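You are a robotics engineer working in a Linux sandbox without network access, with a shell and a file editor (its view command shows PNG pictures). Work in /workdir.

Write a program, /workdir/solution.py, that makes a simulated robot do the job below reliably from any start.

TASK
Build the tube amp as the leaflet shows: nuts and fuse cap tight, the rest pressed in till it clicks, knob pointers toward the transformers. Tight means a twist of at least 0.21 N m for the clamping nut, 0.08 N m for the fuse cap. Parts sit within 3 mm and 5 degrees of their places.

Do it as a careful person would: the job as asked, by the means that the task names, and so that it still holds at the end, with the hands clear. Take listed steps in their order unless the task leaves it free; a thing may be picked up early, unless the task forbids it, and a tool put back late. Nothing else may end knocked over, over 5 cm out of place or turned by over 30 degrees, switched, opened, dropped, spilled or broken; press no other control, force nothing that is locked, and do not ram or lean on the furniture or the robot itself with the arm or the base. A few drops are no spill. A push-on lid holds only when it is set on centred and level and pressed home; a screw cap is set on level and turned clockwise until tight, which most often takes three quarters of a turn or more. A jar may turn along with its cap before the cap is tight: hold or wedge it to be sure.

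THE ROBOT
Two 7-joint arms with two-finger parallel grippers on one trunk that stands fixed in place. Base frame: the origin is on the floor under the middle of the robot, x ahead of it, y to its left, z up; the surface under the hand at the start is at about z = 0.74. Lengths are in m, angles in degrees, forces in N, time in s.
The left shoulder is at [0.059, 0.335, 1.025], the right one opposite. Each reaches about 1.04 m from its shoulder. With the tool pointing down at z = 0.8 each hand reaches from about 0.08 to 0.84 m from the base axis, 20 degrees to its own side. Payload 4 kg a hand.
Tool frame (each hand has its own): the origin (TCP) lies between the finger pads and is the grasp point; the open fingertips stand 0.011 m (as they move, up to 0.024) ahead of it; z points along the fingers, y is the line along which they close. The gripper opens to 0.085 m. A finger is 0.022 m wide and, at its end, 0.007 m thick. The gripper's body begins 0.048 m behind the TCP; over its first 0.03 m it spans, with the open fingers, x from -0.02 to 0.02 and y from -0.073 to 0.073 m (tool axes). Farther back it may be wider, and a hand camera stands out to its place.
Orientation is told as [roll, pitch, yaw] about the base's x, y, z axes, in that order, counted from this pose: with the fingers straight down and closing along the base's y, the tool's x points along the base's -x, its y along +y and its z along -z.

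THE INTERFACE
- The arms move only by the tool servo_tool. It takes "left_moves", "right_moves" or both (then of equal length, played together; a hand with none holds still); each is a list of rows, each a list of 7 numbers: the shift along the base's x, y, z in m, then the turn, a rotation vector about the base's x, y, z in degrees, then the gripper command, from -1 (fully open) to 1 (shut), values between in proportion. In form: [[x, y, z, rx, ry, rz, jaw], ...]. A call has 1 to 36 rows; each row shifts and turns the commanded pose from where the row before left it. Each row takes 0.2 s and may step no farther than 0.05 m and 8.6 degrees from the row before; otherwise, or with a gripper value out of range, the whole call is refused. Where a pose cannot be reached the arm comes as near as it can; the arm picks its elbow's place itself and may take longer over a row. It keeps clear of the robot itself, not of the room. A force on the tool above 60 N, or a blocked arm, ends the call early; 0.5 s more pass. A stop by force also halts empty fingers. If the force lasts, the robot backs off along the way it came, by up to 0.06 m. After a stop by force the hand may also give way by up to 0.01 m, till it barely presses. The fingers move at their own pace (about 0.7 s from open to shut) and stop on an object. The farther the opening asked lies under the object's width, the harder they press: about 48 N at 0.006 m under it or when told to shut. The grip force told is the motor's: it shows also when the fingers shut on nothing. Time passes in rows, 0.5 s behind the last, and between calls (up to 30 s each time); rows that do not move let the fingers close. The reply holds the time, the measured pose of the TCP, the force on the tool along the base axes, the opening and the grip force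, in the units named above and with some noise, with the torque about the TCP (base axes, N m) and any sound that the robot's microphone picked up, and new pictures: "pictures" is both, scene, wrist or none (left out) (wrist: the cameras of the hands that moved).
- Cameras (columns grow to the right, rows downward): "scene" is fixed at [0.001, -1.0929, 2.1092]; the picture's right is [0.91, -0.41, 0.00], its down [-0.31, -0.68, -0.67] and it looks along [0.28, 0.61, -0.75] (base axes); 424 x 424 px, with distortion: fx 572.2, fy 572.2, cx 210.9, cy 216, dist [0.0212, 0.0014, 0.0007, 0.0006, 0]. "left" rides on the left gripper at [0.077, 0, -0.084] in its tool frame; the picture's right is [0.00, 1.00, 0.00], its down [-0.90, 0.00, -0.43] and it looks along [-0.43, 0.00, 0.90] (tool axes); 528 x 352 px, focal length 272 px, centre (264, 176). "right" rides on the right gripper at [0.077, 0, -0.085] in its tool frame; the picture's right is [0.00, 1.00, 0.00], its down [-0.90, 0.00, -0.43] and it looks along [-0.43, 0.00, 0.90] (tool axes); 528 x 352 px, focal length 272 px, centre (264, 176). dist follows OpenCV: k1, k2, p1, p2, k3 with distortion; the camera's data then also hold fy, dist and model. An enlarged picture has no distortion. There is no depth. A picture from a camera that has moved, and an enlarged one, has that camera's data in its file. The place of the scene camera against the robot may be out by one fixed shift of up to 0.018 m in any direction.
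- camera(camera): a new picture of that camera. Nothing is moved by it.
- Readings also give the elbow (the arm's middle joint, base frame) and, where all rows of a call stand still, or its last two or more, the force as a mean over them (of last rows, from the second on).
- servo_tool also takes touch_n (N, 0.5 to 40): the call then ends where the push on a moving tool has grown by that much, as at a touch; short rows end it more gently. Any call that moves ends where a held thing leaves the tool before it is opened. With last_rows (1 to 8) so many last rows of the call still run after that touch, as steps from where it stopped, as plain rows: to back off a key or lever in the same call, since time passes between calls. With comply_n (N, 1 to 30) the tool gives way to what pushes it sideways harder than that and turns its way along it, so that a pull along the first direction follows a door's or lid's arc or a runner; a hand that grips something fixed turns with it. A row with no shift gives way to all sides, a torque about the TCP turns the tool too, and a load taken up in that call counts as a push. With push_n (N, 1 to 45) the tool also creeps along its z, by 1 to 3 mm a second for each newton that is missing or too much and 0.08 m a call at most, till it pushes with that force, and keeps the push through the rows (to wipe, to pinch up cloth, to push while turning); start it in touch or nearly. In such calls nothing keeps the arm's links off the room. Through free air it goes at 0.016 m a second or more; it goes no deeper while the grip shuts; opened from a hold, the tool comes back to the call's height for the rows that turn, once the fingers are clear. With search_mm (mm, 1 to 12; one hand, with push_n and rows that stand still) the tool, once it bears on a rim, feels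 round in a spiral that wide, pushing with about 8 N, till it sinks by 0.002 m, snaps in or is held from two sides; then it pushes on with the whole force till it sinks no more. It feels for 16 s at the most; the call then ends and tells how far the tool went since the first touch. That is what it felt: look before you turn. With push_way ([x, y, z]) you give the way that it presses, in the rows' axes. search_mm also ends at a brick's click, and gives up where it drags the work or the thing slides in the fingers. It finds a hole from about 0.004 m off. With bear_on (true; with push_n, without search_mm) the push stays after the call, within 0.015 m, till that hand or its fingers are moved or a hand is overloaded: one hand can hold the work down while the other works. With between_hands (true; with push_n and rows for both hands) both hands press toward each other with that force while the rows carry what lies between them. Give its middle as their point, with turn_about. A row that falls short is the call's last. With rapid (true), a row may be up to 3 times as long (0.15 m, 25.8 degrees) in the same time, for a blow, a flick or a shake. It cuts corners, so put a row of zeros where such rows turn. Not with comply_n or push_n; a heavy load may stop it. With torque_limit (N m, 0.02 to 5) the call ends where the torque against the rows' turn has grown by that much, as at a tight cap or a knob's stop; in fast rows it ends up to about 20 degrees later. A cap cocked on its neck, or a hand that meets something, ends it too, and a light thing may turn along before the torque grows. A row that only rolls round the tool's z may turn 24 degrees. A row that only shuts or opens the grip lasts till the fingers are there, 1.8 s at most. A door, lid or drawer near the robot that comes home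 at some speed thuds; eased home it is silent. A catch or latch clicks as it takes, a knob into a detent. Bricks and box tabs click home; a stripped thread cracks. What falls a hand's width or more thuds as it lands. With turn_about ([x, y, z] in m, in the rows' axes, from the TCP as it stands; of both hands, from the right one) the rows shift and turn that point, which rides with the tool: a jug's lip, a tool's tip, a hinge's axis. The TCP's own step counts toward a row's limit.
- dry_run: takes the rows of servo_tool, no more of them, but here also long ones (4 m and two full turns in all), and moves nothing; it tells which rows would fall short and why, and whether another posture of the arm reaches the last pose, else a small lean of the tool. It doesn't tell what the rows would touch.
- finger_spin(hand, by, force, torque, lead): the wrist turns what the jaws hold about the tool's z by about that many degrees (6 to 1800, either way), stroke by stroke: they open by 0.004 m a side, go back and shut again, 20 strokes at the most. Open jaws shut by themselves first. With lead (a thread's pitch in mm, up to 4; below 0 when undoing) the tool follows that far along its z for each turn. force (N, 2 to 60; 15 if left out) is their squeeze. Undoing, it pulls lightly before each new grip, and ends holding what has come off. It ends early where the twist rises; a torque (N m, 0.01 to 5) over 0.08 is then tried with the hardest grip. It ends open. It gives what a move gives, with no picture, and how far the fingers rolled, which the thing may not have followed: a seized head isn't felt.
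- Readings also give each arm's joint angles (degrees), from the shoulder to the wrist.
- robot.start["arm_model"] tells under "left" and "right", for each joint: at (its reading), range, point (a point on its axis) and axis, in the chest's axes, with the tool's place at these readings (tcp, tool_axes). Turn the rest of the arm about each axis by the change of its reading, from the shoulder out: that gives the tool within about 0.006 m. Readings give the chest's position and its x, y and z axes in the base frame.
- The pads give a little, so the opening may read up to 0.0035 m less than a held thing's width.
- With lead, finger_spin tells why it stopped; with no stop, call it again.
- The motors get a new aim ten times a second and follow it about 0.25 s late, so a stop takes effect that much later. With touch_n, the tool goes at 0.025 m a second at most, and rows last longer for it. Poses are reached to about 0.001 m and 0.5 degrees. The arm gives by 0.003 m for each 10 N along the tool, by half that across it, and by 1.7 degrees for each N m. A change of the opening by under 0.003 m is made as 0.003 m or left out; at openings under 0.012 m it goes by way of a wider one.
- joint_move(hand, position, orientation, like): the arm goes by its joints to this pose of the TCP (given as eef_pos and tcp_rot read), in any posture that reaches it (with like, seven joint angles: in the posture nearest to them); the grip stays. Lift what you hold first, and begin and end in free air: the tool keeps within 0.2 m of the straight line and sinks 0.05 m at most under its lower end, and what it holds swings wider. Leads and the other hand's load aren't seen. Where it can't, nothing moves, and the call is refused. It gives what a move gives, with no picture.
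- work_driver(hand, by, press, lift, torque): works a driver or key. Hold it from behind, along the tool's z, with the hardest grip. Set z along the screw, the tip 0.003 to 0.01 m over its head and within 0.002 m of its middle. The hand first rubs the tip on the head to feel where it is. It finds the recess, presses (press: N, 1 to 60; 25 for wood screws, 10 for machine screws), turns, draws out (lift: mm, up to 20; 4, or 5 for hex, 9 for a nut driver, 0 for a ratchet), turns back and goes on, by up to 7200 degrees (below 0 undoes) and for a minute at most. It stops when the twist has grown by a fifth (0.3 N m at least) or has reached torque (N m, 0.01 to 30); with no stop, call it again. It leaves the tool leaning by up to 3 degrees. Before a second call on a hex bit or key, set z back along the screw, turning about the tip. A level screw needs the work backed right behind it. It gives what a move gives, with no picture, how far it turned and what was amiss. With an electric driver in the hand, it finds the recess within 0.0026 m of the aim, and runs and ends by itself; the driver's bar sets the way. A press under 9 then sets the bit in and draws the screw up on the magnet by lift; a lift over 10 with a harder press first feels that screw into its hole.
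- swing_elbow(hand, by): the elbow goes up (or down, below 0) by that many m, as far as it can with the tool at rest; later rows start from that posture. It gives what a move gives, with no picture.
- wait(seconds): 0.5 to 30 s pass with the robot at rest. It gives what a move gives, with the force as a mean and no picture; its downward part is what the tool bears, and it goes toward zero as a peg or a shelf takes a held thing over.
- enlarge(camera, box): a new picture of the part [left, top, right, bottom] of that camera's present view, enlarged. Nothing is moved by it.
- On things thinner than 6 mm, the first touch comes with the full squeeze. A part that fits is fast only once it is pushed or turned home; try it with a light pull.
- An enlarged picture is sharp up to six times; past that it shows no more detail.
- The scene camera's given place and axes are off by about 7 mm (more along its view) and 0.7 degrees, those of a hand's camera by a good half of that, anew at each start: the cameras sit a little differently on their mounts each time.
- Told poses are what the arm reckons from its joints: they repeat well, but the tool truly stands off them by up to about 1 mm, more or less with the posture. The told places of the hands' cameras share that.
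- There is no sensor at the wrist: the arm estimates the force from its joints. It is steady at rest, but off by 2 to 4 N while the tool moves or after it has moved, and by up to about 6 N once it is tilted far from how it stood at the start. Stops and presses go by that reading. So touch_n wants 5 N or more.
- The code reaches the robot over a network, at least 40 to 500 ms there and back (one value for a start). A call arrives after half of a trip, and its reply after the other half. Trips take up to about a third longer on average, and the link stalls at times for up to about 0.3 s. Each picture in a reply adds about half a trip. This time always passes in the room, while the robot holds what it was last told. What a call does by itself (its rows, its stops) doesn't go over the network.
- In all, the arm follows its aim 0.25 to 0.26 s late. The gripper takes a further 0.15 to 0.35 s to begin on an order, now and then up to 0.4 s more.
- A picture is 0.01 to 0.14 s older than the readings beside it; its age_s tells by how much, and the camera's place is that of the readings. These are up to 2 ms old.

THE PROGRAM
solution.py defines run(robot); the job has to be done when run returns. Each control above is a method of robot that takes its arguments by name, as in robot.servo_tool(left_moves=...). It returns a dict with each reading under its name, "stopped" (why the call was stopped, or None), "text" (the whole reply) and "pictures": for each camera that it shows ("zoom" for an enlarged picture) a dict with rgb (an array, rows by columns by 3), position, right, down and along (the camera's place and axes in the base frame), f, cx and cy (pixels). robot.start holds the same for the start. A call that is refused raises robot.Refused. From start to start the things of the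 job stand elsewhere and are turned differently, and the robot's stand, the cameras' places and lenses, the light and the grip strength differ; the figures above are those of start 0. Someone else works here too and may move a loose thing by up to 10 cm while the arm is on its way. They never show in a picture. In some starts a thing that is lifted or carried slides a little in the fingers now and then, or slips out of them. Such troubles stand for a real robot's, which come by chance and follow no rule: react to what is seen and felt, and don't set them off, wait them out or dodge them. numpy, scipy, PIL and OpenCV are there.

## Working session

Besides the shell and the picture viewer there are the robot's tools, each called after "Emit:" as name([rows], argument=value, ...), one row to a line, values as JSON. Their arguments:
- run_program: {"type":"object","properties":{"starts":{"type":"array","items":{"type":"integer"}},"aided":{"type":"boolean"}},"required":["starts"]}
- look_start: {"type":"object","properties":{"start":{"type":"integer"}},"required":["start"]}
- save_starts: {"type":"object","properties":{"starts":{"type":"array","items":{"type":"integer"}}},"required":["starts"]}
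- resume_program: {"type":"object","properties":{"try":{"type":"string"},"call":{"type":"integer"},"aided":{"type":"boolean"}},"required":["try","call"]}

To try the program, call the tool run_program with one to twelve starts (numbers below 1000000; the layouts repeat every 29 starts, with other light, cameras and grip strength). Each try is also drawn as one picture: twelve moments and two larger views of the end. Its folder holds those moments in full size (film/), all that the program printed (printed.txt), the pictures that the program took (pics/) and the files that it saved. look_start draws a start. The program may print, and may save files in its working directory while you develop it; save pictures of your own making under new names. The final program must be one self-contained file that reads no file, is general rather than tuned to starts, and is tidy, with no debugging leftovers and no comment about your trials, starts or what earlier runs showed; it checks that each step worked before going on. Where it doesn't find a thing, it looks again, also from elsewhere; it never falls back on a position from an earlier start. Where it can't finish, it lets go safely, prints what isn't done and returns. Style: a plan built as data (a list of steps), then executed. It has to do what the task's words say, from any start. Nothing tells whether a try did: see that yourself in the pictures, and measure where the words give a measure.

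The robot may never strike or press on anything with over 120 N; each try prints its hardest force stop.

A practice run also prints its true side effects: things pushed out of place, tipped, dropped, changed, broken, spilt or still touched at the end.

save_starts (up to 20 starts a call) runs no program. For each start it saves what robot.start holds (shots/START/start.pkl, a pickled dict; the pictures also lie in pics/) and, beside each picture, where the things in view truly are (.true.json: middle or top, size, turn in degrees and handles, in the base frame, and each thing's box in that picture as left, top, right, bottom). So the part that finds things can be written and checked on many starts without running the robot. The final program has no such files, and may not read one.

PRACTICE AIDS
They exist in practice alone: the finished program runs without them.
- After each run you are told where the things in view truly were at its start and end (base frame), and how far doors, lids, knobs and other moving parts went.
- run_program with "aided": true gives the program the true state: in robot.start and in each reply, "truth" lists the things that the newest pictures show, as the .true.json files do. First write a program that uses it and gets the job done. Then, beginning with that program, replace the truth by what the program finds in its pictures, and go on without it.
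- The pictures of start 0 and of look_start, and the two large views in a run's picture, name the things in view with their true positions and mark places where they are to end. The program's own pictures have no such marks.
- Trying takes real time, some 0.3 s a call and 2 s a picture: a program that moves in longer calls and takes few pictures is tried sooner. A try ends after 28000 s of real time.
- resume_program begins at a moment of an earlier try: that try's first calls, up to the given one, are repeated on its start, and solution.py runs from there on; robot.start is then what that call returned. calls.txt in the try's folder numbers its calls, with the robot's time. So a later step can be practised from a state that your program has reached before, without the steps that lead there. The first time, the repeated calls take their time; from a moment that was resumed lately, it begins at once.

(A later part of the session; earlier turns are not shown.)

```bash
cd /workdir; cat src/30_edges.py src/40_parts.py
```

```text
# ---------------------------------------------------------------- fitting outlines to pictures

class Picture:
    """A picture from a hand camera, with the state of that hand."""

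    def __init__(self, data, side, tool, opening, mount):
        self.rgb, self.side, self.tool, self.opening = data["rgb"], side, tool, opening
        self.f, self.centre = data["f"], np.array([data["cx"], data["cy"]]) - 0.5
        u, _, v = np.linalg.svd(np.column_stack([data["right"], data["down"], data["along"]]))
        self.told = Pose(data["position"], u @ v)
        self.eye = self.told @ mount
        self.cover = Group([(hand_shadow(opening), tool)])

    def pixels(self, points):
        local = self.eye.inner(points)
        return local[..., :2] / np.maximum(local[..., 2:], 1e-4) * self.f + self.centre

    def shows(self, points, border=3):
        at = self.pixels(points)
        inside = ((at > border) & (at < np.array(self.rgb.shape[1::-1]) - 1 - border)).all(1)
        return inside & ~self.cover.hides(points, self.eye.p)

    def colours(self, points, blur):
        """The colours where a grid of points appears, blurred by so many pixels."""
        image = self.rgb.astype(np.float32)
        if blur > 0.5:
            image = cv2.GaussianBlur(image, (0, 0), blur)
        at = self.pixels(points).astype(np.float32).reshape(len(points), -1, 2)
        colours = cv2.remap(image, at, None, cv2.INTER_LINEAR, borderMode=cv2.BORDER_REPLICATE)
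        return colours.reshape(points.shape)


class Trace:
    """The edges that a picture shows on both sides of an expected outline."""
    SAMPLES = 21

    def __init__(self, picture, points, tangents, reach):
        across = np.cross(unit(points - picture.eye.p), tangents)
        usable = (np.linalg.norm(across, axis=1) > 0.3) & picture.shows(points)
        self.points, self.across = points[usable], unit(across[usable])
        self.offsets = self.strengths = np.zeros((0, self.SAMPLES - 4))
        self.pixel = 0.0
        if not usable.any():
            return
        self.pixel = np.median(picture.eye.inner(self.points)[:, 2]) / picture.f
        step = max(reach / (self.SAMPLES // 2 - 2), 0.5 * self.pixel)
        offsets = (np.arange(self.SAMPLES) - self.SAMPLES // 2) * step
        along = np.array([-1, 0, 1]) * max(0.6 * MM, self.pixel)
        grid = (self.points[:, None, None] + self.across[:, None, None] * offsets[:, None, None]
                + tangents[usable][:, None, None] * along[:, None])
        colours = picture.colours(grid, max(0.6 * step, 0.12 * MM) / self.pixel).mean(2)
        rise = np.linalg.norm(colours[:, 2:] - colours[:, :-2], axis=2)
        before, here, after = rise[:, :-2], rise[:, 1:-1], rise[:, 2:]
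        peak = (here > before) & (here >= after)
        fraction = (after - before) / np.maximum(2 * (2 * here - before - after), 1e-6)
        self.offsets = offsets[2:-2] + step * fraction * peak
        contrast = here / (colours[:, 2:-2].mean(2) + 40) * max(1, 0.8 * self.pixel / step)
        self.strengths = peak * contrast ** 2 / (contrast ** 2 + 0.1 * contrast + 0.008)

    def rows(self, frame):
        """How far each point moves across the outline as the frame is nudged."""
        moment = np.cross(self.points - frame.p, self.across)
        return np.hstack([self.across @ frame.R, moment @ frame.R])

    def support(self, within=0.4 * MM):
        """For each point, how clear an edge lies on it."""
        width = max(within, 0.7 * self.pixel)
        return (self.strengths * np.exp(-0.5 * (self.offsets / width) ** 2)).max(1)


def trace_solid(picture, solid, pose, reach, around=None):
    """Traces the visible outline of a solid; around holds whatever else may hide it."""
    eye = pose.inner(picture.eye.p)
    points, tangents = solid.outline(eye, np.clip(solid.reach / 14, 1.0 * MM, 3 * MM))
    seen = ~solid.hides(points, eye)
    points, tangents = pose.outer(points[seen]), tangents[seen] @ pose.R.T
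    if around is not None:
        seen = ~around.hides(points, picture.eye.p)
        points, tangents = points[seen], tangents[seen]
    return Trace(picture, points, tangents, reach)


def best_guess(rows, offsets, strengths, spreads, reach):
    """A random search for the change that lays the outline on the most edges."""
    grid = np.linspace(-1.25, 1.25, 41) * reach
    width = reach / 8
    table = (strengths[..., None] * np.exp(-0.5 * ((offsets[..., None] - grid) / width) ** 2)).max(1)
    random = np.random.default_rng(0)
    effect = np.abs(rows).max(0) + 1e-9
    mean, shape = np.zeros(len(spreads)), np.diag(np.minimum(spreads, 0.5 * reach / effect))
    for _ in range(5):
        guesses = mean + random.standard_normal((240, len(shape))) @ shape
        cells = np.clip(np.rint((guesses @ rows.T - grid[0]) / (grid[1] - grid[0])), 0, 40)
        scores = table[np.arange(len(rows)), cells.astype(int)].sum(1)
        scores -= 0.004 * len(rows) * ((guesses / spreads) ** 2).sum(1)
        best = guesses[np.argsort(-scores)[:16]]
        mean = best[:6].mean(0)
        shape = (best - mean) / 3.5
    return mean


def settle(rows, offsets, strengths, spreads, drift, widths, change):
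    """Least squares that draws each point to the edges near it.

    drift is how far the unknowns already stand from their expected values, spreads how far they may.
    Returns their change and its covariance.
    """
    for width in widths:
        misses = offsets - (rows @ change)[:, None]
        pulls = strengths * np.exp(-0.5 * (misses / width) ** 2)
        total = pulls.sum(1) + 1e-9
        targets = (pulls * offsets).sum(1) / total
        weights = total / (total + 0.25) / (2 * width) ** 2
        normal = (rows.T * weights) @ rows + np.diag(spreads ** -2.0)
        change = np.linalg.solve(normal, rows.T @ (weights * targets) - drift / spreads ** 2)
    return change, np.linalg.inv(normal)


@dataclass
class Fit:
    pose: Pose
    support: float
    points: int
    doubt: np.ndarray


def fit_solid(solid, pose, pictures, spreads, reach=4 * MM, around=None, wobble=0.25 * MM):
    """Refines a solid's pose in several pictures.

    spreads tells how far it may be off along (mm) and about (degrees) its own axes;
    wobble is the error in each picture's own place.
    """
    spreads = np.array(spreads, float) * np.repeat([MM, np.radians(1)], 3)
    spreads = np.concatenate([spreads, np.full(2 * len(pictures), wobble)])
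    drift = np.zeros(len(spreads))
    for stage, span in enumerate(np.maximum([reach, reach / 2, reach / 4, 0], 1.2 * MM)):
        traces = [trace_solid(picture, solid, pose, span, around) for picture in pictures]
        own = np.repeat(np.eye(len(pictures)), [len(t.points) for t in traces], axis=0)
        if len(own) < 12:
            return Fit(pose, 0.0, len(own), spreads[:6])
        sideways = np.vstack([t.across @ p.eye.R[:, :2] for t, p in zip(traces, pictures)])
        sideways = (own[:, :, None] * sideways[:, None]).reshape(len(own), -1)
        rows = np.hstack([np.vstack([t.rows(pose) for t in traces]), sideways])
        offsets = np.vstack([t.offsets for t in traces]) - (sideways @ drift[6:])[:, None]
        strengths = np.vstack([t.strengths for t in traces])
        change = np.zeros(len(spreads))
        if stage == 0:
            change[:6] = best_guess(rows[:, :6], offsets, strengths, spreads[:6], span)
        finest = max(0.25 * MM, 0.5 * min(t.pixel for t in traces if t.pixel))
        widths = np.geomspace(max(span / 4, 1.5 * finest), max(span / 10, finest), 6)
        change, covariance = settle(rows, offsets, strengths, spreads, drift, widths, change)
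        pose, drift = pose.nudged(change), drift + change
    misses = (offsets - (rows @ change)[:, None]) / (1.5 * finest)
    support = (strengths * np.exp(-0.5 * misses ** 2)).max(1).mean()
    return Fit(pose, float(support), len(rows), np.sqrt(np.diag(covariance)[:6]))
# ---------------------------------------------------------------- the parts and the bench

def solids(*shapes):
    return Group((shape, Pose()) for shape in shapes)


def cylinder(radius, low, high, make=Lathe):
    return make((0, low), (radius, low), (radius, high), (0, high))


def place(x, y, z=0.0):
    """A pose at a point given in mm."""
    return Pose(np.array([x, y, z]) * MM)


@dataclass(eq=False)
class Kind:
    """A kind of part. Its frame lies in its middle, with z up when it is mounted."""
    name: str
    body: object
    look: object = None
    symmetry: int = 0       # how many turns about z look alike; 0 for a round part

    def __post_init__(self):
        self.look = self.look or self.body


TRANSFORMER = Kind("ring transformer", Lathe(
    (8.7, 0), (8.7, -10.3), (10.8, -13.2), (22.8, -13.2), (26.8, -8.8), (26.8, -5), (26.8, 5),
    (26.8, 8.8), (22.8, 13.2), (10.8, 13.2), (8.7, 10.3), (8.7, 0)))
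FUSE = Kind("fuse", Lathe((0, -16), (3, -16), (3, -10.2), (3, 10.2), (3, 16), (0, 16)))
NUT = Kind("clamping nut", Lathe(
    (3.1, 0), (3.1, -7.9), (13.4, -7.9), (13.4, -3.8), (14.7, -2.6), (14.7, 6.9), (13.9, 7.9),
    (3.1, 7.9), (3.1, 0)))
CAP = Kind("fuse cap", Lathe(
    (0, 6), (6.9, 6), (6.9, -12.9), (12.3, -12.9), (12.3, 11), (10.8, 13), (0, 13)))
CAPACITOR = Kind("can capacitor", Lathe(
    (0, -24), (12.9, -24), (13.9, -23.2), (13.9, -10.4), (13.9, 23.1), (12.9, 23.9), (11.4, 23.9),
    (0, 23.9)))
JEWEL = Kind("lamp jewel", Lathe(
    (0, 0.5), (4.3, 0.5), (4.3, -8), (7.9, -8), (7.9, 2.4), (6.6, 5.5), (4.3, 7.5), (0, 8.2)))
LINK = Kind("bridging link", Group(
    [(Box((-5.6, -14.7, -3), (5.6, 14.7, 14.7)), Pose())]
    + [(cylinder(1.9, -14.7, -3), place(0, y)) for y in (-9.5, 9.5)]), symmetry=2)
KNOB_BODY = Lathe((0, 2), (3.1, 2), (3.1, -9.9), (13.6, -9.9), (13.6, 7.7), (11.7, 10), (0, 10))
POINTER = Box((0.2, -1.15, 9.5), (11.7, 1.15, 10.1))
KNOB = Kind("pointer knob", KNOB_BODY, solids(KNOB_BODY, POINTER), symmetry=1)
SMALL_TUBE = Kind(
    "small tube",
    Lathe((0, -27), (6, -27), (6, -20), (10.3, -20), (10.3, 18), (5.3, 25.2), (0, 27)),
    solids(Glass((5, -19.4), (10.1, -19.4), (10.1, 18), (8, 22.2), (5.4, 25), (0, 27.2)),
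           Lathe((0, -8.3), (7.5, -8.2), (6.2, -7.8), (6.2, 10.2), (7.5, 10.6), (0, 10.7)),
           Lathe((0, 18), (10, 18), (5.3, 25.1), (0, 25.2)), cylinder(5.7, -26.3, -19.9, Glass)))
SHIELD = Kind("tube shield", Lathe(
    (5, 28.4), (12.6, 28.4), (12.6, -29.3), (13.8, -29.3), (13.8, 29.3), (5, 29.3), (5, 28.4)))
POWER_TUBE = Kind(
    "power tube",
    Lathe((0, -41.5), (9.3, -41.5), (9.3, -31.5), (14.9, -31.5), (14.9, -14.7), (14.5, -14),
          (14.5, 31.3), (10.7, 38.6), (4.2, 41.4), (0, 41.6)),
    solids(Glass((14.4, -14.5), (14.4, 31.3), (10.7, 38.6), (4.2, 41.4), (0, 41.7)),
           cylinder(14.8, -31.4, -14.6), cylinder(8.7, -40.8, -31.6, Glass),
           Lathe((0, -5), (11, -4.9), (8.7, -4.5), (8.7, 24.4), (11, 24.8), (0, 24.9)),
           Lathe((0, 31.3), (14.2, 31.3), (10.7, 38.5), (0, 38.6))))
RECTIFIER = Kind(
    "rectifier tube",
    Lathe((0, -48), (9.3, -48), (9.3, -38), (14.9, -38), (14.9, -21.3), (14.1, -20.5), (19.1, 10.5),
          (15.8, 26.8), (9.8, 45), (4.4, 47.8), (0, 48)),
    solids(Glass((14, -21), (19.1, 10.5), (15.8, 26.8), (9.8, 45), (4.4, 47.8), (0, 48.1)),
           cylinder(14.8, -38.1, -21.3), cylinder(8.7, -47.4, -38.2, Glass),
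           Lathe((0, -2.5), (11.9, -2.4), (9.4, -2), (9.4, 22), (11.9, 22.4), (0, 22.5)),
           Lathe((0, 37), (10, 37), (6.7, 45.3), (0, 45.4))))
KINDS = [TRANSFORMER, FUSE, NUT, CAP, CAPACITOR, JEWEL, LINK, KNOB, SMALL_TUBE, SHIELD, POWER_TUBE,
         RECTIFIER]


def socket(radius, height, bore, disc):
    return Lathe((0, -0.6), (radius, -0.1), (radius, height), (bore, height), (bore, -0.3),
                 (disc, -0.3), (0, -0.3))


def pair(x, y):
    return [place(x, y), place(x, -y)]


# The chassis frame lies in the middle of its top plate: x toward the transformers, y to the left.
STUDS, CAN_RINGS, OCTALS = pair(50, 105), pair(56, 45), pair(-4, 66)
NOVALS, SHAFTS = pair(-56, 47), pair(-54, 112)
HOLDER, MIDDLE_OCTAL, LAMP_POST, LINK_JACK = place(60, 0), place(-2, 0), place(-60, 0), place(-6, -116)
CHASSIS = Group(
    [(shape, pose) for shape, poses in [
        (Lathe((0, 0), (8.2, 0), (8.2, 11.7), (2.9, 16.3), (2.9, 36.6), (0, 36.6)), STUDS),
        (socket(17.2, 9.8, 15.4, 10.3), CAN_RINGS),
        (socket(16.3, 10.4, 11.1, 7.1), OCTALS + [MIDDLE_OCTAL]),
        (socket(10.9, 6.9, 6.6, 4.7), NOVALS),
        (Lathe((0, 0), (6.8, 0), (6.8, 16.9), (3.4, 16.9), (3.4, 1), (0, 1)), [HOLDER]),
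        (cylinder(2.9, 0, 11.6), SHAFTS),
        (cylinder(4.2, 0, 7.2), [LAMP_POST]),
        (Box((-7.3, -16.8, 0), (7.3, 16.8, 11.6)), [LINK_JACK]),
        (cylinder(2.3, 11.5, 11.7), [LINK_JACK @ hole for hole in pair(0, 9.5)]),
        (Box((-82, -136.9, -2), (82, 136.9, 0)), [Pose()]),
        (Box((-89.4, -144.2, -45), (89.4, 144.2, -2)), [Pose()])] for pose in poses])
MAT = Box((-190, -360, -60), (130, 360, -48))
RACKS = [Box((0, 174.6, -48), (30, 349.2, -36.3)), Box((69, 174.6, -48), (111, 349.2, -36.3)),
         Box((3, -250, -48), (27, -200, -36.3))]
CLEATS = [Box((-103, -45, -48), (103, 45, -40)), Box((-30, -158, -48), (30, 158, -40))]
TABLE = Box((-240, -900, -100), (600, 900, -60))
```

```bash
cd /workdir; cat ex.py collect1.py
```

```text
"""exploration helpers"""
import numpy as np, pickle, time
from scipy.spatial.transform import Rotation as Rot
R0=np.diag([-1.,1,-1])
def rpy2R(rpy): return Rot.from_euler('xyz',rpy,degrees=True).as_matrix()@R0
def R2rpy(R): return Rot.from_matrix(R@R0).as_euler('xyz',degrees=True)
def Rz(a): return Rot.from_euler('z',a,degrees=True).as_matrix()
def Ry(a): return Rot.from_euler('y',a,degrees=True).as_matrix()
def Rx(a): return Rot.from_euler('x',a,degrees=True).as_matrix()
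CAMP=np.array([0.077,0,-0.0845])
CAMR=np.array([[0,1,0],[-0.903,0,-0.4296],[-0.4296,0,0.903]]).T
class Ex:
    def __init__(s,robot):
        s.r=robot; s.last=robot.start; s.shots=[]
        s.jaw={h:(-1 if s.last[h+'_width']>0.083 else 1) for h in('left','right')}
    def pose(s,h): return np.array(s.last[h+'_eef_pos']),rpy2R(s.last[h+'_tcp_rot'])
    def call(s,name,**k):
        t=time.time()
        r=getattr(s.r,name)(**k)
        if 'left_eef_pos' in r: s.last=r
        return r
    def move(s,h,p,R=None,jaw=None,step=0.04,turn=7,**k):
        p0,Ra=s.pose(h)
        if R is None: R=Ra
        if jaw is not None: s.jaw[h]=jaw
        d=np.array(p)-p0; w=Rot.from_matrix(R@Ra.T).as_rotvec(degrees=True)
        n=int(max(1,np.ceil(np.linalg.norm(d)/step),np.ceil(np.linalg.norm(w)/turn)))
        rows=[[*map(float,d/n),*map(float,w/n),s.jaw[h]]]*n
        while rows:
            r=s.call('servo_tool',**{h+'_moves':rows[:36]},**k); rows=rows[36:]
            if r['stopped']: print('STOP',r['stopped']); break
        return r
    def grip(s,h,w):
        s.jaw[h]=float(np.clip(1-2*w/0.085,-1,1))
        return s.call('servo_tool',**{h+'_moves':[[0,0,0,0,0,0,s.jaw[h]]]})
    def lookat(s,h,T,dist,yaw,tilt,side=0):
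        """camera looks at T; tilt=0: camera axis vertical"""
        R=Rz(yaw)@Rx(side)@Ry(25.44-tilt)@R0
        c=np.array(T)-R@CAMR[:,2]*dist
        return s.move(h,c-R@CAMP,R)
    def snap(s,h,T=None,size=None,tag='',box=None):
        p,R=s.pose(h) if h!='scene' else (None,None)
        if T is None and box is None: r=s.r.camera(camera=h); pic=r['pictures'][h]
        else:
            if box is None:
                q=CAMR.T@(R.T@(np.array(T)-p)-CAMP)
                u,v=264+272.3*q[0]/q[2],176+272.3*q[1]/q[2]
                hh=max(30,min(176,272.3*size/2/q[2])); ww=hh*1.5
                u=np.clip(u,ww,528-ww);v=np.clip(v,hh,352-hh)
                box=[int(u-ww),int(v-hh),int(u+ww),int(v+hh)]
            r=s.r.enlarge(camera=h,box=box); pic=r['pictures']['zoom']
        d=dict(pic);d.update(tag=tag,hand=h,tp=p,tR=R,box=box,truth=r.get('truth'),width=s.last.get(h+'_width'),joints=s.last.get(h+'_joint angles'))
        s.shots.append(d); return d
    def save(s,name='shots.pkl'): pickle.dump(s.shots,open(name,'wb'))

LIM=np.array([175,126,175,145,175,117,175.])
L1,L2,L3=0.4208,0.3143,0.3095
def zyz(M,sg):
    b=np.arccos(np.clip(M[:,2,2],-1,1))*sg
    a=np.arctan2(M[:,1,2]*sg,M[:,0,2]*sg); c=np.arctan2(M[:,2,1]*sg,-M[:,2,0]*sg)
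    return np.degrees(np.stack([a,b,c],1))
def ik(h,p,R,sw=np.arange(-100,101,5.)):
    s=1 if h=='left' else -1
    S=np.array([0.06,0.33*s,1.0247]); W=np.array(p)-L3*R[:,2]; D=W-S; d=np.linalg.norm(D)
    if d>L1+L2-0.004 or d<0.25: return np.zeros((0,7)),np.zeros((0,3)),W,np.zeros(0)
    w=D/d; up=np.array([0,0,1.])-w*w[2]; up/=np.linalg.norm(up); sd=np.cross(up,w)*s
    a=(L1**2-L2**2+d*d)/(2*d); r=np.sqrt(L1**2-a*a); ph=np.radians(sw)[:,None]
    E=S+a*w+r*(np.cos(ph)*up+np.sin(ph)*sd)
    u=(E-S)/L1; v=(W-E)/L2; n=np.cross(u,v); n/=np.linalg.norm(n,axis=1)[:,None]
    q4=np.degrees(np.arccos((u*v).sum(1)))
    Ru=np.stack([np.cross(n,u),n,u],2); Rf=np.stack([np.cross(n,v),n,v],2)
    M=Rf.transpose(0,2,1)@R@np.diag([-1.,-1,1])
    Q=[]
    for s2 in (1,-1):
        A=zyz(Ru,1);B=zyz(M,s2)
        Q.append(np.stack([-s*A[:,0],A[:,1],s*A[:,2],q4,s*B[:,0],B[:,1],s*B[:,2]],1))
    return np.vstack(Q),np.vstack([E,E]),W,np.r_[sw,sw]
def best(h,p,R):
    Q,E,W,sw=ik(h,p,R)
    if not len(Q): return None
    mg=(LIM-np.abs(Q)).min(1)
    c=np.abs(sw-15)*0.3+np.maximum(0,25-mg)*4+(Q[:,5]<0)*20
    k=np.argmin(c)
    return Q[k] if mg[k]>3 else None
def go(s,h,p,R):
    q=best(h,p,R)
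    if q is None: print('no ik',h,p); return None
    try: return s.call('joint_move',hand=h,position=[*map(float,p)],orientation=[*map(float,R2rpy(R))],like=[*map(float,q)])
    except s.r.Refused as x: print('refused',x); return None
def viewpose(T,dist,yaw,tilt,row=130):
    """camera sees T at image row `row`; tilt: of the sight line from vertical"""
    off=np.degrees(np.arctan((176-row)/272.3))
    R=Rz(yaw)@Ry(25.44-off-tilt)@R0
    ray=R@CAMR@np.array([0,(row-176)/272.3,1]); ray/=np.linalg.norm(ray)
    return np.array(T)-ray*dist-R@CAMP,R
Ex.go=go
def fk(q,s):
    R=np.eye(3);p=np.array([.06,.33*s,1.0247]);P=[];A=[]
    for i,(k,sg,l) in enumerate([(2,-s,0),(1,1,0),(2,s,L1),(1,1,0),(2,s,L2),(1,1,0),(2,s,L3)]):
        P.append(p);A.append(R[:,k]*sg);a=np.radians(q[i])*sg;c,n=np.cos(a),np.sin(a)
        R=R@(np.array([[c,-n,0],[n,c,0],[0,0,1]]) if k==2 else np.array([[c,0,n],[0,1,0],[-n,0,c]]));p=p+R[:,2]*l
    A=np.array(A);P=np.array(P);return p,P,np.vstack([np.cross(A,p-P).T,A.T])
def follow(q,s,rows):
    q=np.array(q,float);out=[]
    for r in rows:
        d=np.r_[r[:3],np.radians(r[3:6])]/2
        for k in range(2):
            p,P,J=fk(q,s);q=q+np.degrees(J.T@np.linalg.solve(J@J.T+1e-5*np.eye(6),d))
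        out.append((q,P[3],P[5]))
    return out
import sys,os,time
sys.path.insert(0,'/workdir')
from ex import *
import cv2
SG={'left':1,'right':-1}
def pose_of(v):   # x,y,z (TCP), yaw, pitch, side
    return np.array(v[:3]),Rz(v[3])@Rx(v[5])@Ry(v[4])@R0
class Col:
    def __init__(s,robot):
        s.r=robot; s.f=open('data.pkl','wb'); s.last=robot.start; s.n=0
        s.v={h:np.r_[robot.start[h+'_eef_pos'],0,0,0] for h in SG}
        s.cam={}
        pickle.dump({'truth':robot.start['truth']},s.f)
    def put(s,pic,**k):
        d={a:b for a,b in pic.items() if a!='rgb'}; d['png']=cv2.imencode('.png',pic['rgb'],[cv2.IMWRITE_PNG_COMPRESSION,1])[1]; d.update(k)
        pickle.dump(d,s.f); s.f.flush(); s.n+=1
    def to(s,tag,settle=4,**tg):
        n=1
        for h,v in tg.items():
            d=np.array(v)-s.v[h]; n=max(n,np.linalg.norm(d[:3])/0.042,np.linalg.norm(d[3:])/7.5)
        n=int(np.ceil(n)); rows={}
        for h,v in tg.items():
            P=[pose_of(s.v[h]+(np.array(v)-s.v[h])*k/n) for k in range(n+1)]
            P[0]=(np.array(s.last[h+'_eef_pos']),rpy2R(s.last[h+'_tcp_rot']))
            rr=[]
            for a,b in zip(P,P[1:]):
                d=b[0]-a[0];w=Rot.from_matrix(b[1]@a[1].T).as_rotvec(degrees=True)
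                d*=min(1,0.049/max(1e-9,np.linalg.norm(d)));w*=min(1,8.5/max(1e-9,np.linalg.norm(w)))
                rr.append([*map(float,d),*map(float,w),-1])
            rows[h+'_moves']=rr+[[0,0,0,0,0,0,-1]]*settle; s.v[h]=np.array(v,float)
        N=n+settle
        for k in range(0,N,36):
            last=k+36>=N
            r=s.r.servo_tool(**{a:b[k:k+36] for a,b in rows.items()},**({'pictures':'wrist'} if last and tag else {}))
            s.last=r
            if r['stopped']: print('STOP',r['stopped'][:70])
        if tag:
            for h in tg:
                if h in r['pictures']:
                    s.cam[h]=r['pictures'][h]
                    s.put(r['pictures'][h],hand=h,tag=tag,tp=r[h+'_eef_pos'],trot=r[h+'_tcp_rot'],joints=r[h+'_joint angles'],width=r[h+'_width'],box=None)
    def ok(s,h,v,O,Q):
        d=np.array(v)-s.v[h]; n=int(np.ceil(max(1,np.linalg.norm(d[:3])/0.042,np.linalg.norm(d[3:])/7.5)))
        P=[pose_of(s.v[h]+d*k/n) for k in range(n+1)]
        rows=[np.r_[b[0]-a[0],Rot.from_matrix(b[1]@a[1].T).as_rotvec(degrees=True)] for a,b in zip(P,P[1:])]
        for q,E,W in follow(s.last[h+'_joint angles'],SG[h],rows):
            if (LIM-abs(q)).min()<6 or q[3]<14 or q[1]<6 or max((Q.T@(E-O))[1],(Q.T@(W-O))[1])>0.47 or E[1]*SG[h]<0.12: return False
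        return True
    def jm(s,h,v,O,Q):
        p,R=pose_of(v);Qs,E,W,sw=ik(h,p,R)
        if not len(Qs): return False
        mg=(LIM-abs(Qs)).min(1)
        c=abs(sw-5)*.3+np.maximum(0,20-mg)*4+(Qs[:,5]<0)*100+1000*np.maximum(0,((E-O)@Q)[:,1]-0.43)
        try: s.last=s.r.joint_move(hand=h,position=[*map(float,p)],orientation=[*map(float,R2rpy(R))],like=[*map(float,Qs[c.argmin()])])
        except s.r.Refused as x: print('refused',str(x)[:80]); return False
        s.v[h]=np.array(v,float); return True
    def zoom(s,h,u,v,k,tag):
        w,hh=264/k,176/k; u=np.clip(u,w,528-w);v=np.clip(v,hh,352-hh)
        box=[int(u-w),int(v-hh),int(u+w),int(v+hh)]
        s.put(s.r.enlarge(camera=h,box=box)['pictures']['zoom'],hand=h,tag=tag,box=box)
    def uv(s,h,T):
        c=s.cam[h];d=np.array(T)-c['position'];z=d@c['along']
        return 264+272.3*(d@c['right'])/z,176+272.3*(d@c['down'])/z,z
def run(robot):
    t0=time.time()
    c=Col(robot); rng=np.random.default_rng(int(os.getcwd().split('start')[-1]))
    tr=robot.start['truth']; fu=[t for t in tr if t['name']=='cartridge fuse'][0]
    psi=fu['yaw']+90; Q=Rz(psi); O=np.array(fu['centre'])-Q@[0.0165,0.2,0]; O[2]=0
    W=lambda x,y,z:O+Q@[x,y,z]
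    park={'left':[0.47,min(0.36,O[1]+0.33),1.08,170,10,0],'right':[0.47,O[1]-0.40,1.08,-170,10,0]}
    for h in SG: c.jm(h,park[h],O,Q)
    c.to('ov',**park)
    for h in SG:
        for i,(yaw,pitch,z) in enumerate([(170,0,.94),(260,0,.94),(170,28,.93),(80,0,.94),(0,0,.94),(0,-25,.92),(90,20,.94)]):
            R=Rz(yaw*SG[h])@Ry(pitch)@R0
            p=W(0,0,0.80)-R[:,2]*(z-0.80)/-R[2,2]
            if pitch>0: p=W(0,0,z)+Rz(yaw*SG[h])@[0.045,0,0]
            p=p+np.array([-0.03,0.03*SG[h],0])
            if not c.ok(h,[*p,yaw*SG[h],pitch,0],O,Q): continue
            c.to('cal',settle=6,**{h:[*p,yaw*SG[h],pitch,0]})
            u,v,_=c.uv(h,W(0,0,0.8)); c.zoom(h,u,v,1.8,'calz')
            if i in(0,1):
                c.zoom(h,150,265,3,'finger');c.zoom(h,378,265,3,'finger')
        c.to(None,**{h:park[h]}) if c.ok(h,park[h],O,Q) else c.jm(h,park[h],O,Q)
    N=20
    cells=[(x,y) for j,y in enumerate(np.linspace(0,1,4)) for x in (np.linspace(0,1,5) if j%2 else np.linspace(1,0,5))]
    cnt=np.zeros(len(tr))
    for i,(a,b) in enumerate(cells):
        tg={}
        for h in SG:
            for _ in range(200):
                y=(0.08+0.35*b if h=='left' else -0.36+0.30*b)+rng.uniform(-.03,.03)
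                x=-0.18+0.38*a+rng.uniform(-.03,.03)
                yaw=np.clip(c.v[h][3]*SG[h]+rng.uniform(-110,100),0,290)*SG[h]
                if i==0: yaw=rng.uniform(0,200)*SG[h]
                pitch=rng.uniform(-28,28); side=rng.uniform(-12,12)
                R=Rz(yaw)@Rx(side)@Ry(pitch)@R0
                ray=R@CAMR@[0,-0.17,1]; zc=rng.uniform(0.99,1.07)
                cam=W(x,y,0.765)-ray*(zc-0.765)/-ray[2]; p=cam-R@CAMP
                loc=Q.T@(p-O); lc=Q.T@(cam-O)
                q=best(h,p,R)
                if p[2]<0.9 or max(loc[0],lc[0])>0.19 or lc[1]>0.52 or q is None or (LIM-abs(q)).min()<10 or q[3]<15: continue
                if h=='right' and 'left' in tg:
                    pl,Rl=pose_of(tg['left'])
                    if min(pl[1],(pl-0.31*Rl[:,2])[1],(pl+Rl@CAMP)[1])-max(p[1],(p-0.31*R[:,2])[1],cam[1])<0.2: continue
                if not c.ok(h,[*p,yaw,pitch,side],O,Q): continue
                tg[h]=[*p,yaw,pitch,side]; break
        if not tg: continue
        c.to('wide',**tg)
        for h in tg:
            cand=[]
            for k,t in enumerate(tr):
                u,v,z=c.uv(h,t['centre'])
                if z>0.05 and z<0.4 and 30<u<498 and 25<v<(215 if abs(u-264)>80 else 320): cand.append((cnt[k]+rng.random(),k,u,v,z))
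            used=[]
            for _,k,u,v,z in sorted(cand):
                if len(used)>=2: break
                if any(abs(u-a)<70 and abs(v-b)<45 for a,b in used): continue
                used.append((u,v)); cnt[k]+=1
                c.zoom(h,u+rng.uniform(-12,12),v+rng.uniform(-8,8),np.clip(z/272.3/rng.uniform(0.00032,0.0005),1.6,4),'zoom')
            if h=='right': c.zoom(h,rng.uniform(130,400),rng.uniform(90,150),2,'zoom')
    print('done',time.time()-t0,c.last['t'],c.n)
```

```bash
cd /workdir; cat net/nn.py net/data.py net/train.py net/prep.py; cat tools/vis.py; cat net/t1.log
```

```text
import numpy as np
from numpy.lib.stride_tricks import as_strided
# kernel, stride, dilation, fields
ARCH=[(5,2,1,6),(3,2,1,12),(3,1,1,12),(3,2,1,24),(3,1,1,24),(3,1,2,24),(3,1,3,24),(3,1,1,24),(1,1,1,32)]
NC=13;NOUT=NC+2+3+6
F32=np.float32
def expand(W):
    k,_,G,Fi,Fo=W.shape
    return np.stack([np.rot90(np.roll(W,r,2),r) for r in range(4)],4).reshape(k,k,G*Fi,4*Fo)
def reduce_(dW,shape):
    k,_,G,Fi,Fo=shape;dW=dW.reshape(k,k,G,Fi,4,Fo)
    return sum(np.roll(np.rot90(dW[:,:,:,:,r],-r),-r,2) for r in range(4))
def init(rng):
    P={};G,Fi=1,3
    for i,(k,s,d,Fo) in enumerate(ARCH):
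        res=s==1 and Fi==Fo
        P[f'w{i}']=(rng.standard_normal((k,k,G,Fi,Fo))*np.sqrt(2/(k*k*G*Fi))*(.35 if res else 1)).astype(F32);P[f'b{i}']=np.zeros(Fo,F32);G,Fi=4,Fo
    P['w0']-=P['w0'].mean((0,1),keepdims=True)*F32(.6)
    P['wh']=(rng.standard_normal((4*Fi,NOUT))*.01).astype(F32);P['bh']=np.r_[np.full(NC,-5.5),np.zeros(NOUT-NC)].astype(F32)
    return P
def cols(x,k,s,d):
    N,H,W,C=x.shape
    if k==1: return x.reshape(-1,C),H,W
    p=d*(k//2);xp=np.zeros((N,H+2*p,W+2*p,C),F32);xp[:,p:-p,p:-p]=x;h,w=(H-1)//s+1,(W-1)//s+1;t=xp.strides
    v=as_strided(xp,(N,h,w,k,k*C),(t[0],t[1]*s,t[2]*s,t[1],4)) if d==1 else as_strided(xp,(N,h,w,k,k,C),(t[0],t[1]*s,t[2]*s,t[1]*d,t[2]*d,4))
    return v.reshape(N*h*w,-1),h,w
def prepare(P):
    E=[]
    for i,(k,s,d,Fo) in enumerate(ARCH):
        W=expand(P[f'w{i}']);E.append((np.ascontiguousarray(W.reshape(-1,4*Fo)),np.tile(P[f'b{i}'],4),np.ascontiguousarray(W[::-1,::-1].transpose(0,1,3,2).reshape(-1,W.shape[2]))))
    return E
def forward(P,E,x,keep=None):
    for (k,s,d,Fo),(W,b,_) in zip(ARCH,E):
        c,h,w=cols(x,k,s,d);y=c@W;y+=b;y=y.reshape(len(x),h,w,-1);res=y.shape==x.shape
        if res: y+=x
        np.maximum(y,0,out=y)
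        if keep is not None: keep.append((c,y,x.shape,res))
        x=y
    return x@P['wh']+P['bh']
def backward(P,E,keep,g,G):
    x=keep[-1][1];g2=g.reshape(-1,NOUT);G['wh']=G.get('wh',0)+x.reshape(len(g2),-1).T@g2;G['bh']=G.get('bh',0)+g2.sum(0)
    g=(g2@P['wh'].T).reshape(x.shape)
    for i in range(len(ARCH)-1,-1,-1):
        k,s,d,Fo=ARCH[i];c,y,xs,res=keep[i];g*=y>0;g2=g.reshape(len(c),-1)
        G[f'w{i}']=G.get(f'w{i}',0)+c.T@g2;G[f'b{i}']=G.get(f'b{i}',0)+np.ones(len(c),F32)@g2
        if i==0: break
        if s==1:
            dx=(cols(g,k,1,d)[0]@E[i][2]).reshape(xs)
            if res: dx+=g
        else:
            N,H,W,C=xs;h,w=y.shape[1:3];dx=np.zeros((N,H+2,W+2,C),F32);Wk=E[i][0].reshape(3,3,C,-1)
            for a in range(3):
                for b in range(3): dx[:,a:a+2*h-1:2,b:b+2*w-1:2]+=(g2@Wk[a,b].T).reshape(N,h,w,C)
            dx=np.ascontiguousarray(dx[:,1:-1,1:-1])
        g=dx
def ns(M):
    T=M.shape[0]>M.shape[1];Xm=(M.T if T else M)/(np.linalg.norm(M)+1e-12)
    for _ in range(5):
        A=Xm@Xm.T;Xm=3.4445*Xm+(-4.775*A+2.0315*A@A)@Xm
    return Xm.T if T else Xm
import numpy as np,cv2,pickle,glob
from nn import NC,NOUT
cv2.setNumThreads(0)
S=137;RES=.00075;n=(S-1)//8+1
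def unit(v): return v/np.linalg.norm(v)
def cross(a,b): return np.array([a[1]*b[2]-a[2]*b[1],a[2]*b[0]-a[0]*b[2],a[0]*b[1]-a[1]*b[0]])
def basis(z,x):
    z=unit(z);x=unit(x-z*(z@x));return np.array([x,cross(z,x),z]).T
def warp(d,im,T,B,res,size):
    K=np.array([[d['f'],0,d['c'][0]],[0,d['f'],d['c'][1]],[0,0,1]]);h=res/2
    H=K@d['R'].T@np.c_[B[:,0]*h,B[:,1]*h,T-d['p']-(size-.5)*h*(B[:,0]+B[:,1])]
    t=cv2.warpPerspective(im,H,(2*size,2*size),flags=cv2.WARP_INVERSE_MAP|cv2.INTER_LINEAR,borderValue=(90,90,90))
    return cv2.resize(t,(size,size),interpolation=cv2.INTER_AREA)
def norm(t):
    x=np.log(t.astype(np.float32)+24);lum=x@np.full(3,1/3,np.float32)
    return 2*(lum-cv2.blur(lum,(81,81)))[...,None]+4*(x-lum[...,None])
gy,gx=np.mgrid[:n,:n].astype(np.float32)
NOISE=np.random.default_rng(0).standard_normal((400,400,3)).astype(np.float32)
def targets(d,T,B,res,objs):
    heat=np.zeros((n,n,NC),np.float32);care=np.ones((n,n,NC),np.float32);reg=[];dist=np.linalg.norm(T-d['p']);hand=np.linalg.det(B)
    for o in objs:
        k=int(o[0]);q=(o[2:5]-d['p'])@B
        if q[2]<.02: continue
        c=(q[:2]/q[2]*dist/res+(S-1)/2)/8
        if c.min()<-4 or c.max()>n+3: continue
        r2=(gx-c[0])**2+(gy-c[1])**2;sc=dist/q[2]*RES/res
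        edge=min(c.min(),n-1-c.max())
        if o[1]<.45 or edge<1 or not .62<sc<1.6: care[r2<12,k]=0;continue
        heat[...,k]=np.maximum(heat[...,k],np.exp(-r2/(2*.85**2)))
        if edge>2.5:
            Bo=basis(o[2:5]-d['p'],B[:,0]);Bo[:,1]*=hand;reg.append((k,c,o[5:8]@Bo,r2,o[1],sc))
    return heat,care,reg
class Data:
    def __init__(s,DB,seed=0):
        s.DB=DB;s.rng=np.random.default_rng(seed);s.by=[[] for _ in range(NC)];s.w=[[] for _ in range(NC)];s.hard=[]
        for i,d in enumerate(DB):
            for j,o in enumerate(d['objs']):
                res=np.linalg.norm(o[2:5]-d['p'])/d['f']*1e3
                if o[1]>.45 and res<1.9:
                    s.by[int(o[0])].append((i,j,(1 if res<.7 else .45 if res<1.25 else .15)*d.get('w',1),o[7]))
        for k in range(NC):
            a=np.array(s.by[k]);b=np.digitize(a[:,3],[-.6,.6,.97]);cnt=np.bincount(b,a[:,2],4)
            w=a[:,2]/np.sqrt(cnt[b]);s.by[k]=a[:,:2].astype(int);s.w[k]=np.cumsum(w/w.sum())
        s.pk=np.cumsum(unit(np.array([.6,.5,1.5,1,1.1,.9,.9,1.2,1.2,1.3,1,.9,.35]))**1);s.pk/=s.pk[-1]
    def crop(s,d,im,T,aug=True):
        r=s.rng;B=basis(T-d['p'],r.standard_normal(3))
        if r.random()<.5 and aug: B[:,1]*=-1
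        res=RES*(np.exp(r.normal()*.09) if aug else 1)
        t=warp(d,im,T,B,res,S).astype(np.float32)
        if aug:
            if r.random()<.3: t=cv2.GaussianBlur(t,(0,0),r.uniform(.4,1.1))
            elif r.random()<.2: t+=(t-cv2.GaussianBlur(t,(0,0),1.2))*r.uniform(.2,1)
            g=t@np.full(3,1/3,np.float32);t=g[...,None]+(t-g[...,None])*np.float32(np.exp(r.normal()*.15))
            if r.random()<.3:
                m=cv2.resize(r.standard_normal((3,3)).astype(np.float32),(S,S),interpolation=cv2.INTER_CUBIC);t*=np.exp(np.tanh(m*r.uniform(1,8))*r.uniform(.05,.3))[...,None].astype(np.float32)
            t=128*(np.maximum(t,0)/128)**np.float32(np.exp(r.normal()*.12))*np.exp(r.normal()*.22+r.normal(size=3)*.055).astype(np.float32)
            a,b=r.integers(0,400-S,2);t+=NOISE[a:a+S,b:b+S]*np.float32(r.random()**2*5);t=np.clip(t,0,255)
        return (norm(t),*targets(d,T,B,res,d['objs']),(d,T))
    def samples(s,aug=True):
        r=s.rng
        while True:
            k=int(np.searchsorted(s.pk,r.random()));i,j=s.by[k][min(len(s.w[k])-1,np.searchsorted(s.w[k],r.random()))];d=s.DB[i];im=cv2.imdecode(d['jpg'],1)[...,::-1].copy();c=d['objs'][j,2:5]
            ray=unit(c-d['p']);T=c+r.uniform(-1,1,3)*(.006 if k>=10 else .015);T=T+ray*(((.765-T[2])/ray[2]) if r.random()<.4 and ray[2]<-.4 and T[2]<.81 else 0)
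            yield s.crop(d,im,T,aug)
            if r.random()<.2:
                for _ in range(10):
                    ray=d['R']@np.r_[(r.uniform([0,0],[528,352])-d['c'])/d['f'],1]
                    if ray[2]/np.linalg.norm(ray)>-.42: continue
                    T=d['p']+ray*(.765-d['p'][2])/ray[2];q=(T-d['C'][0])@d['C'][1]
                    if abs(q[1])<.72 and -.36<q[0]<.45: yield s.crop(d,im,T,aug);break
            if s.hard and r.random()<.1:
                d,T=s.hard[r.integers(len(s.hard))];yield s.crop(d,cv2.imdecode(d['jpg'],1)[...,::-1].copy(),T+r.normal(size=3)*.008,aug)
IU=np.triu_indices(3)
def loss(out,heat,care,reg):
    g=np.zeros_like(out);z=out[...,:NC];p=1/(1+np.exp(-np.clip(z,-30,30)));e=p-heat
    w=care*(np.abs(e)+.15*heat+.02);g[...,:NC]=w*e*1.5
    st=dict(h=[float((care*e*e).sum())],fp=[float((p*care*(heat.max(-1,keepdims=True)*0+heat<.002)).max())])
    for k,c,a,r2,vis,sc in reg:
        m=r2<2.3;w=np.exp(-r2[m]/2);w=(w/w.sum()*(1 if vis>.7 else .5))[:,None];o=out[m][:,NC:];G=np.zeros_like(o)
        e=o[:,:2]-np.c_[c[0]-gx[m],c[1]-gy[m]];ne=np.linalg.norm(e,axis=1,keepdims=True);G[:,:2]=e/np.sqrt(ne**2+.15**2)*.6
        eo=o[:,5:]-np.outer(a,a)[IU];no=np.linalg.norm(eo,axis=1,keepdims=True);G[:,5:]=eo/np.sqrt(no**2+.1**2)*1.2
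        v=o[:,2:5];l=v@a
        if k==0: G[:,2:5]=.05*v
        else: G[:,2:5]=(-(1/(1+np.exp(np.clip(l,-30,30)))-.004)[:,None]*a+.04*(v-l[:,None]*a))*1.2
        g[m,NC:]+=G*w;j=r2[m].argmin()
        st.setdefault('off',[]).append(float(ne[j,0])*6);st.setdefault('ang',[]).append(float(no[j,0])*48)
        if k: st.setdefault('sg',[]).append(float(l[j]<0))
        st.setdefault('cls',[]).append((k,float(p[m][:,k].max()),float(l[j]),float(no[j,0])*48,float(ne[j,0])*6,float(p[m].max(0).argmax()==k)))
    return g,st
import os;os.environ['OPENBLAS_NUM_THREADS']=os.environ.get('T','1')
import sys,time,argparse;from data import *;from nn import *
import collections
ap=argparse.ArgumentParser();ap.add_argument('name');ap.add_argument('steps',type=int);ap.add_argument('--init');ap.add_argument('--lr',type=float,default=1);ap.add_argument('--val',default='');ap.add_argument('--q',type=float,default=0);A=ap.parse_args()
DB=sum([pickle.load(open(f,'rb')) for f in sorted(glob.glob('/workdir/net/db*.pkl'))],[]);VAL=[int(v) for v in A.val.split(',') if v]
tr=Data([d for d in DB if d['st']%29 not in VAL],int(time.time()));gen=tr.samples()
va=Data([d for d in DB if d['st']%29 in VAL] if VAL else DB,1);vg=va.samples(False);V=[(s[0].astype(np.float16),)+s[1:4] for s,_ in zip(vg,range(700))]
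P=pickle.load(open(A.init,'rb')) if A.init else init(np.random.default_rng(0))
M={k:np.zeros_like(v) for k,v in P.items()};M2={k:np.zeros_like(v) for k,v in P.items()};BS=24;MB=2
def quant(P):
    if not A.q: return P
    Q=dict(P)
    for k,v in P.items():
        if k[0]=='w' and k not in('w0','wh'): s=v.std()*A.q;Q[k]=(np.rint(v/s)*s).astype(F32)
    return Q
def summary(st): return ' '.join(f'{k} {np.mean(v):.3f}' for k,v in st.items() if k!='cls')
st=collections.defaultdict(list);t0=time.time()
for it in range(1,A.steps+1):
    Q=quant(P);E=prepare(Q);G={}
    for _ in range(BS//MB):
        b=[next(gen) for _ in range(MB)];keep=[];out=forward(Q,E,np.stack([s[0] for s in b]),keep);g=[]
        for o,s in zip(out,b):
            gi,si=loss(o,*s[1:4]);g.append(gi)
            for k,v in si.items(): st[k]+=v
            if si['fp'][0]>.22 and it>500: tr.hard.append(s[4]);del tr.hard[:-1500]
        backward(Q,E,keep,np.stack(g),G)
    lr=A.lr*min(1,it/100)*min(1,max(.01,(1-it/A.steps)/.75))
    for k in P:
        g=G[k]/BS
        if k[0]=='w' and k!='wh':
            g=reduce_(g,P[k].shape);M[k]=.93*M[k]+g;u=(g+.93*M[k]).reshape(-1,g.shape[-1])
            P[k]=(P[k]*(1-lr*4e-4)-lr*.012*ns(u).reshape(g.shape)).astype(F32)
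        else:
            if k[0]=='b' and k!='bh': g=g.reshape(4,-1).sum(0)
            M[k]=.9*M[k]+.1*g;M2[k]=.99*M2[k]+.01*g*g
            P[k]=(P[k]-lr*.002*M[k]/(np.sqrt(M2[k]/(1-.99**it))+1e-8)).astype(F32)
    if it%1000==0 or it in(20,200) or it==A.steps:
        pickle.dump(P,open(f'/workdir/net/{A.name}.pkl','wb'));Q=quant(P);E=prepare(Q);sv=collections.defaultdict(list)
        for s in V if it>20 else V[:10]:
            for k,v in loss(forward(Q,E,s[0][None].astype(F32))[0],*s[1:])[1].items(): sv[k]+=v
        print(it,f'{time.time()-t0:.0f}s',summary(st),'| val',summary(sv),flush=True);st.clear()
        if it%5000==0 or it==A.steps:
            c=np.array(sv['cls'])
            for k in range(NC): q=c[c[:,0]==k];print(f'  {k}: n {len(q)} p {q[:,1].mean():.2f} p<.25 {(q[:,1]<.25).mean():.2f} cls {q[:,5].mean():.2f} wrong sign {(q[:,2]<0).mean():.3f} ang {np.median(q[:,3]):.1f} off {np.median(q[:,4]):.1f}',flush=True)
import sys;sys.path.insert(0,'/workdir/tools')
from vis import *
NAMES=list(KEY)
def record(p,C,items,st):
    """items: [(class index,pose)]"""
    objs=[]
    for j,(k,pose) in enumerate(items):
        K=KINDS[k]; q=p.eye.inner(pose.p)
        if q[2]<.04: continue
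        uv=p.pixels(pose.p);m=K.body.reach*p.f/q[2]
        if not(-m<uv[0]<528+m and -m<uv[1]<352+m): continue
        e=pose.inner(p.eye.p);pts,_=K.body.outline(e,.004);pts=pts[~K.body.hides(pts,e)];pts=pose.outer(pts)
        if k==1: pts=pts[pts[:,2]>pose.p[2]-.004]
        ar=Group([(CHASSIS,C)]+[(KINDS[a].body,b) for i,(a,b) in enumerate(items) if i!=j])
        vis=(p.shows(pts,0)&~ar.hides(pts,p.eye.p)).mean() if len(pts) else 0
        if vis>.08: objs.append(np.r_[k,vis,pose.p,pose.z])
    c=C.outer(MIDDLE_OCTAL.p+Z*.005);pts=c+np.array([[np.cos(a),np.sin(a),0] for a in np.arange(12)*.524])*.017
    vis=p.shows(pts,0).mean()
    if vis>.08: objs.append(np.r_[12,vis*(1 if p.shows(c[None],25)[0] else .4),c,C.R[:,0]])
    return dict(jpg=cv2.imencode('.jpg',p.rgb[...,::-1],[cv2.IMWRITE_JPEG_QUALITY,94,cv2.IMWRITE_JPEG_SAMPLING_FACTOR,cv2.IMWRITE_JPEG_SAMPLING_FACTOR_444])[1],
        R=p.eye.R,p=p.eye.p,f=p.f,c=p.centre,objs=np.array(objs).reshape(-1,8),st=st,C=(C.p,C.R))
if __name__=='__main__':
    L=pickle.load(open('/workdir/labels.pkl','rb'));DB=[]
    for path in CAL:
        st=stno(path);items=[(NAMES.index(o['k']),o['pose']) for o in L[path]]
        for p in run_pics(path,('wide','zoom','cal','calz','ov')):
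            if st==1 and p.side=='left': continue
            DB.append(record(p,CAL[path][0],items,st))
    pickle.dump(DB,open('/workdir/net/db0.pkl','wb'))
    O=np.vstack([d['objs'] for d in DB]);print(len(DB),sum(len(d['jpg']) for d in DB)/1e6,[(int((O[O[:,1]>.5,0]==k).sum())) for k in range(13)])
import sys,pickle,glob,json,time,cv2,numpy as np
sys.path.insert(0,'/workdir');sys.path.insert(0,'/workdir/tools')
from sol import *
import dat,ex
from mont import mont
_u,_,_v=np.linalg.svd(ex.CAMR); CAM=Pose([0.076,0.0003,-0.0845],_u@_v)
def pics_of(path,mounts=None,tags=None):
    h,D=dat.load(path); out=[]; last={}
    for i,d in enumerate(D):
        if 'tp' in d: last[d['hand']]=d
        if tags and d['tag'] not in tags: continue
        l=last[d['hand']]; d['rgb']=dat.rgb(d); del d['png']
        p=Picture(d,d['hand'],Pose(l['tp'],ex.rpy2R(l['trot'])),l['width'],mounts[d['hand']] if mounts else Pose())
        p.tag=d['tag']; p.i=i; p.joints=l['joints']; out.append(p)
    return out
def draw(pic,items,k=2,around=None,crop=None,size=None,gain=1):
    im=pic.rgb[...,::-1]
    if gain!=1: im=np.clip(im*gain,0,255).astype(np.uint8)
    o=np.zeros(2)
    if crop is not None:
        c=pic.pixels(crop[0]); r=crop[1]*pic.f/pic.eye.inner(crop[0])[2]; k=size/(2*r); o=c-r+.5
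        im=cv2.warpAffine(im,np.array([[k,0,-(o[0]-.5)*k-.5],[0,k,-(o[1]-.5)*k-.5]]),(size,size),flags=cv2.INTER_CUBIC)
    else: im=cv2.resize(im,None,fx=k,fy=k,interpolation=cv2.INTER_CUBIC)
    for it in items:
        solid,pose=it[:2]; col=it[2] if len(it)>2 else (0,255,0)
        t=trace_solid(pic,solid,pose,.001,around)
        for q,s in zip((pic.pixels(t.points)+.5-o)*k-.5,t.support()):
            cv2.circle(im,(int(q[0]*16),int(q[1]*16)),13,col if s>.25 else (255,0,255),-1,cv2.LINE_AA,4)
    return im
def stno(path): return int(path.split('start')[-1].split('/')[0])
CAL=pickle.load(open('/workdir/cal.pkl','rb'))
def run_pics(path,tags=('wide','zoom','cal','calz','ov')): return pics_of('/workdir/'+path,CAL[path][1],tags)
def side_view(pic,pose,w,h,res=.0002):
    """image of the plane through the part's axis (horizontal in the image), facing the camera"""
    up=unit(np.cross(pic.eye.p-pose.p,pose.z))
    a,b=np.meshgrid((np.arange(w)-w/2+.5)*res,(h/2-.5-np.arange(h))*res)
    uv=pic.pixels(pose.p+a[...,None]*pose.z+b[...,None]*up).astype(np.float32)
    return cv2.remap(pic.rgb,uv,None,cv2.INTER_CUBIC)[...,::-1].copy()
def grid(im,res=.2,z0=0):
    h,w=im.shape[:2]; o=im.copy()
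    for z in range(-100,101,5):
        x=int(w/2+(z-z0)/res); cv2.line(o,(x,0),(x,h),(0,255,255) if z%10==0 else (255,255,0),1)
        y=int(h/2+z/res); cv2.line(o,(0,y),(w,y),(0,255,255) if z%10==0 else (255,255,0),1)
    o=cv2.addWeighted(im,.8,o,.2,0)
    for z in range(-100,101,10): cv2.putText(o,str(z),(int(w/2+(z-z0)/res)-8,10),0,.35,(0,0,255),1)
    return o
KEY=dict(zip('transformer fuse nut cap capacitor jewel link knob small shield power rectifier'.split(),KINDS))
def pick(P,c,around,n=8,margin=20):
    V=[p for p in P if p.shows(c[None],margin)[0] and not around.hides(c[None]+Z*.005,p.eye.p)[0] and angle(p.eye.p-c,Z)<62]
    out=[]
    while V and len(out)<n:
        sc=[np.linalg.norm(p.eye.p-c)/p.f/MM*(1+2*sum(np.exp(-(angle(p.eye.p-c,o.eye.p-c)/20)**2) for o in out)) for p in V]
        out.append(V.pop(int(np.argmin(sc))))
    return out
20 6s h 2.388 fp 0.005 off 2.324 ang 39.956 sg 0.450 | val h 2.530 fp 0.006 off 1.980 ang 34.743 sg 0.400
```

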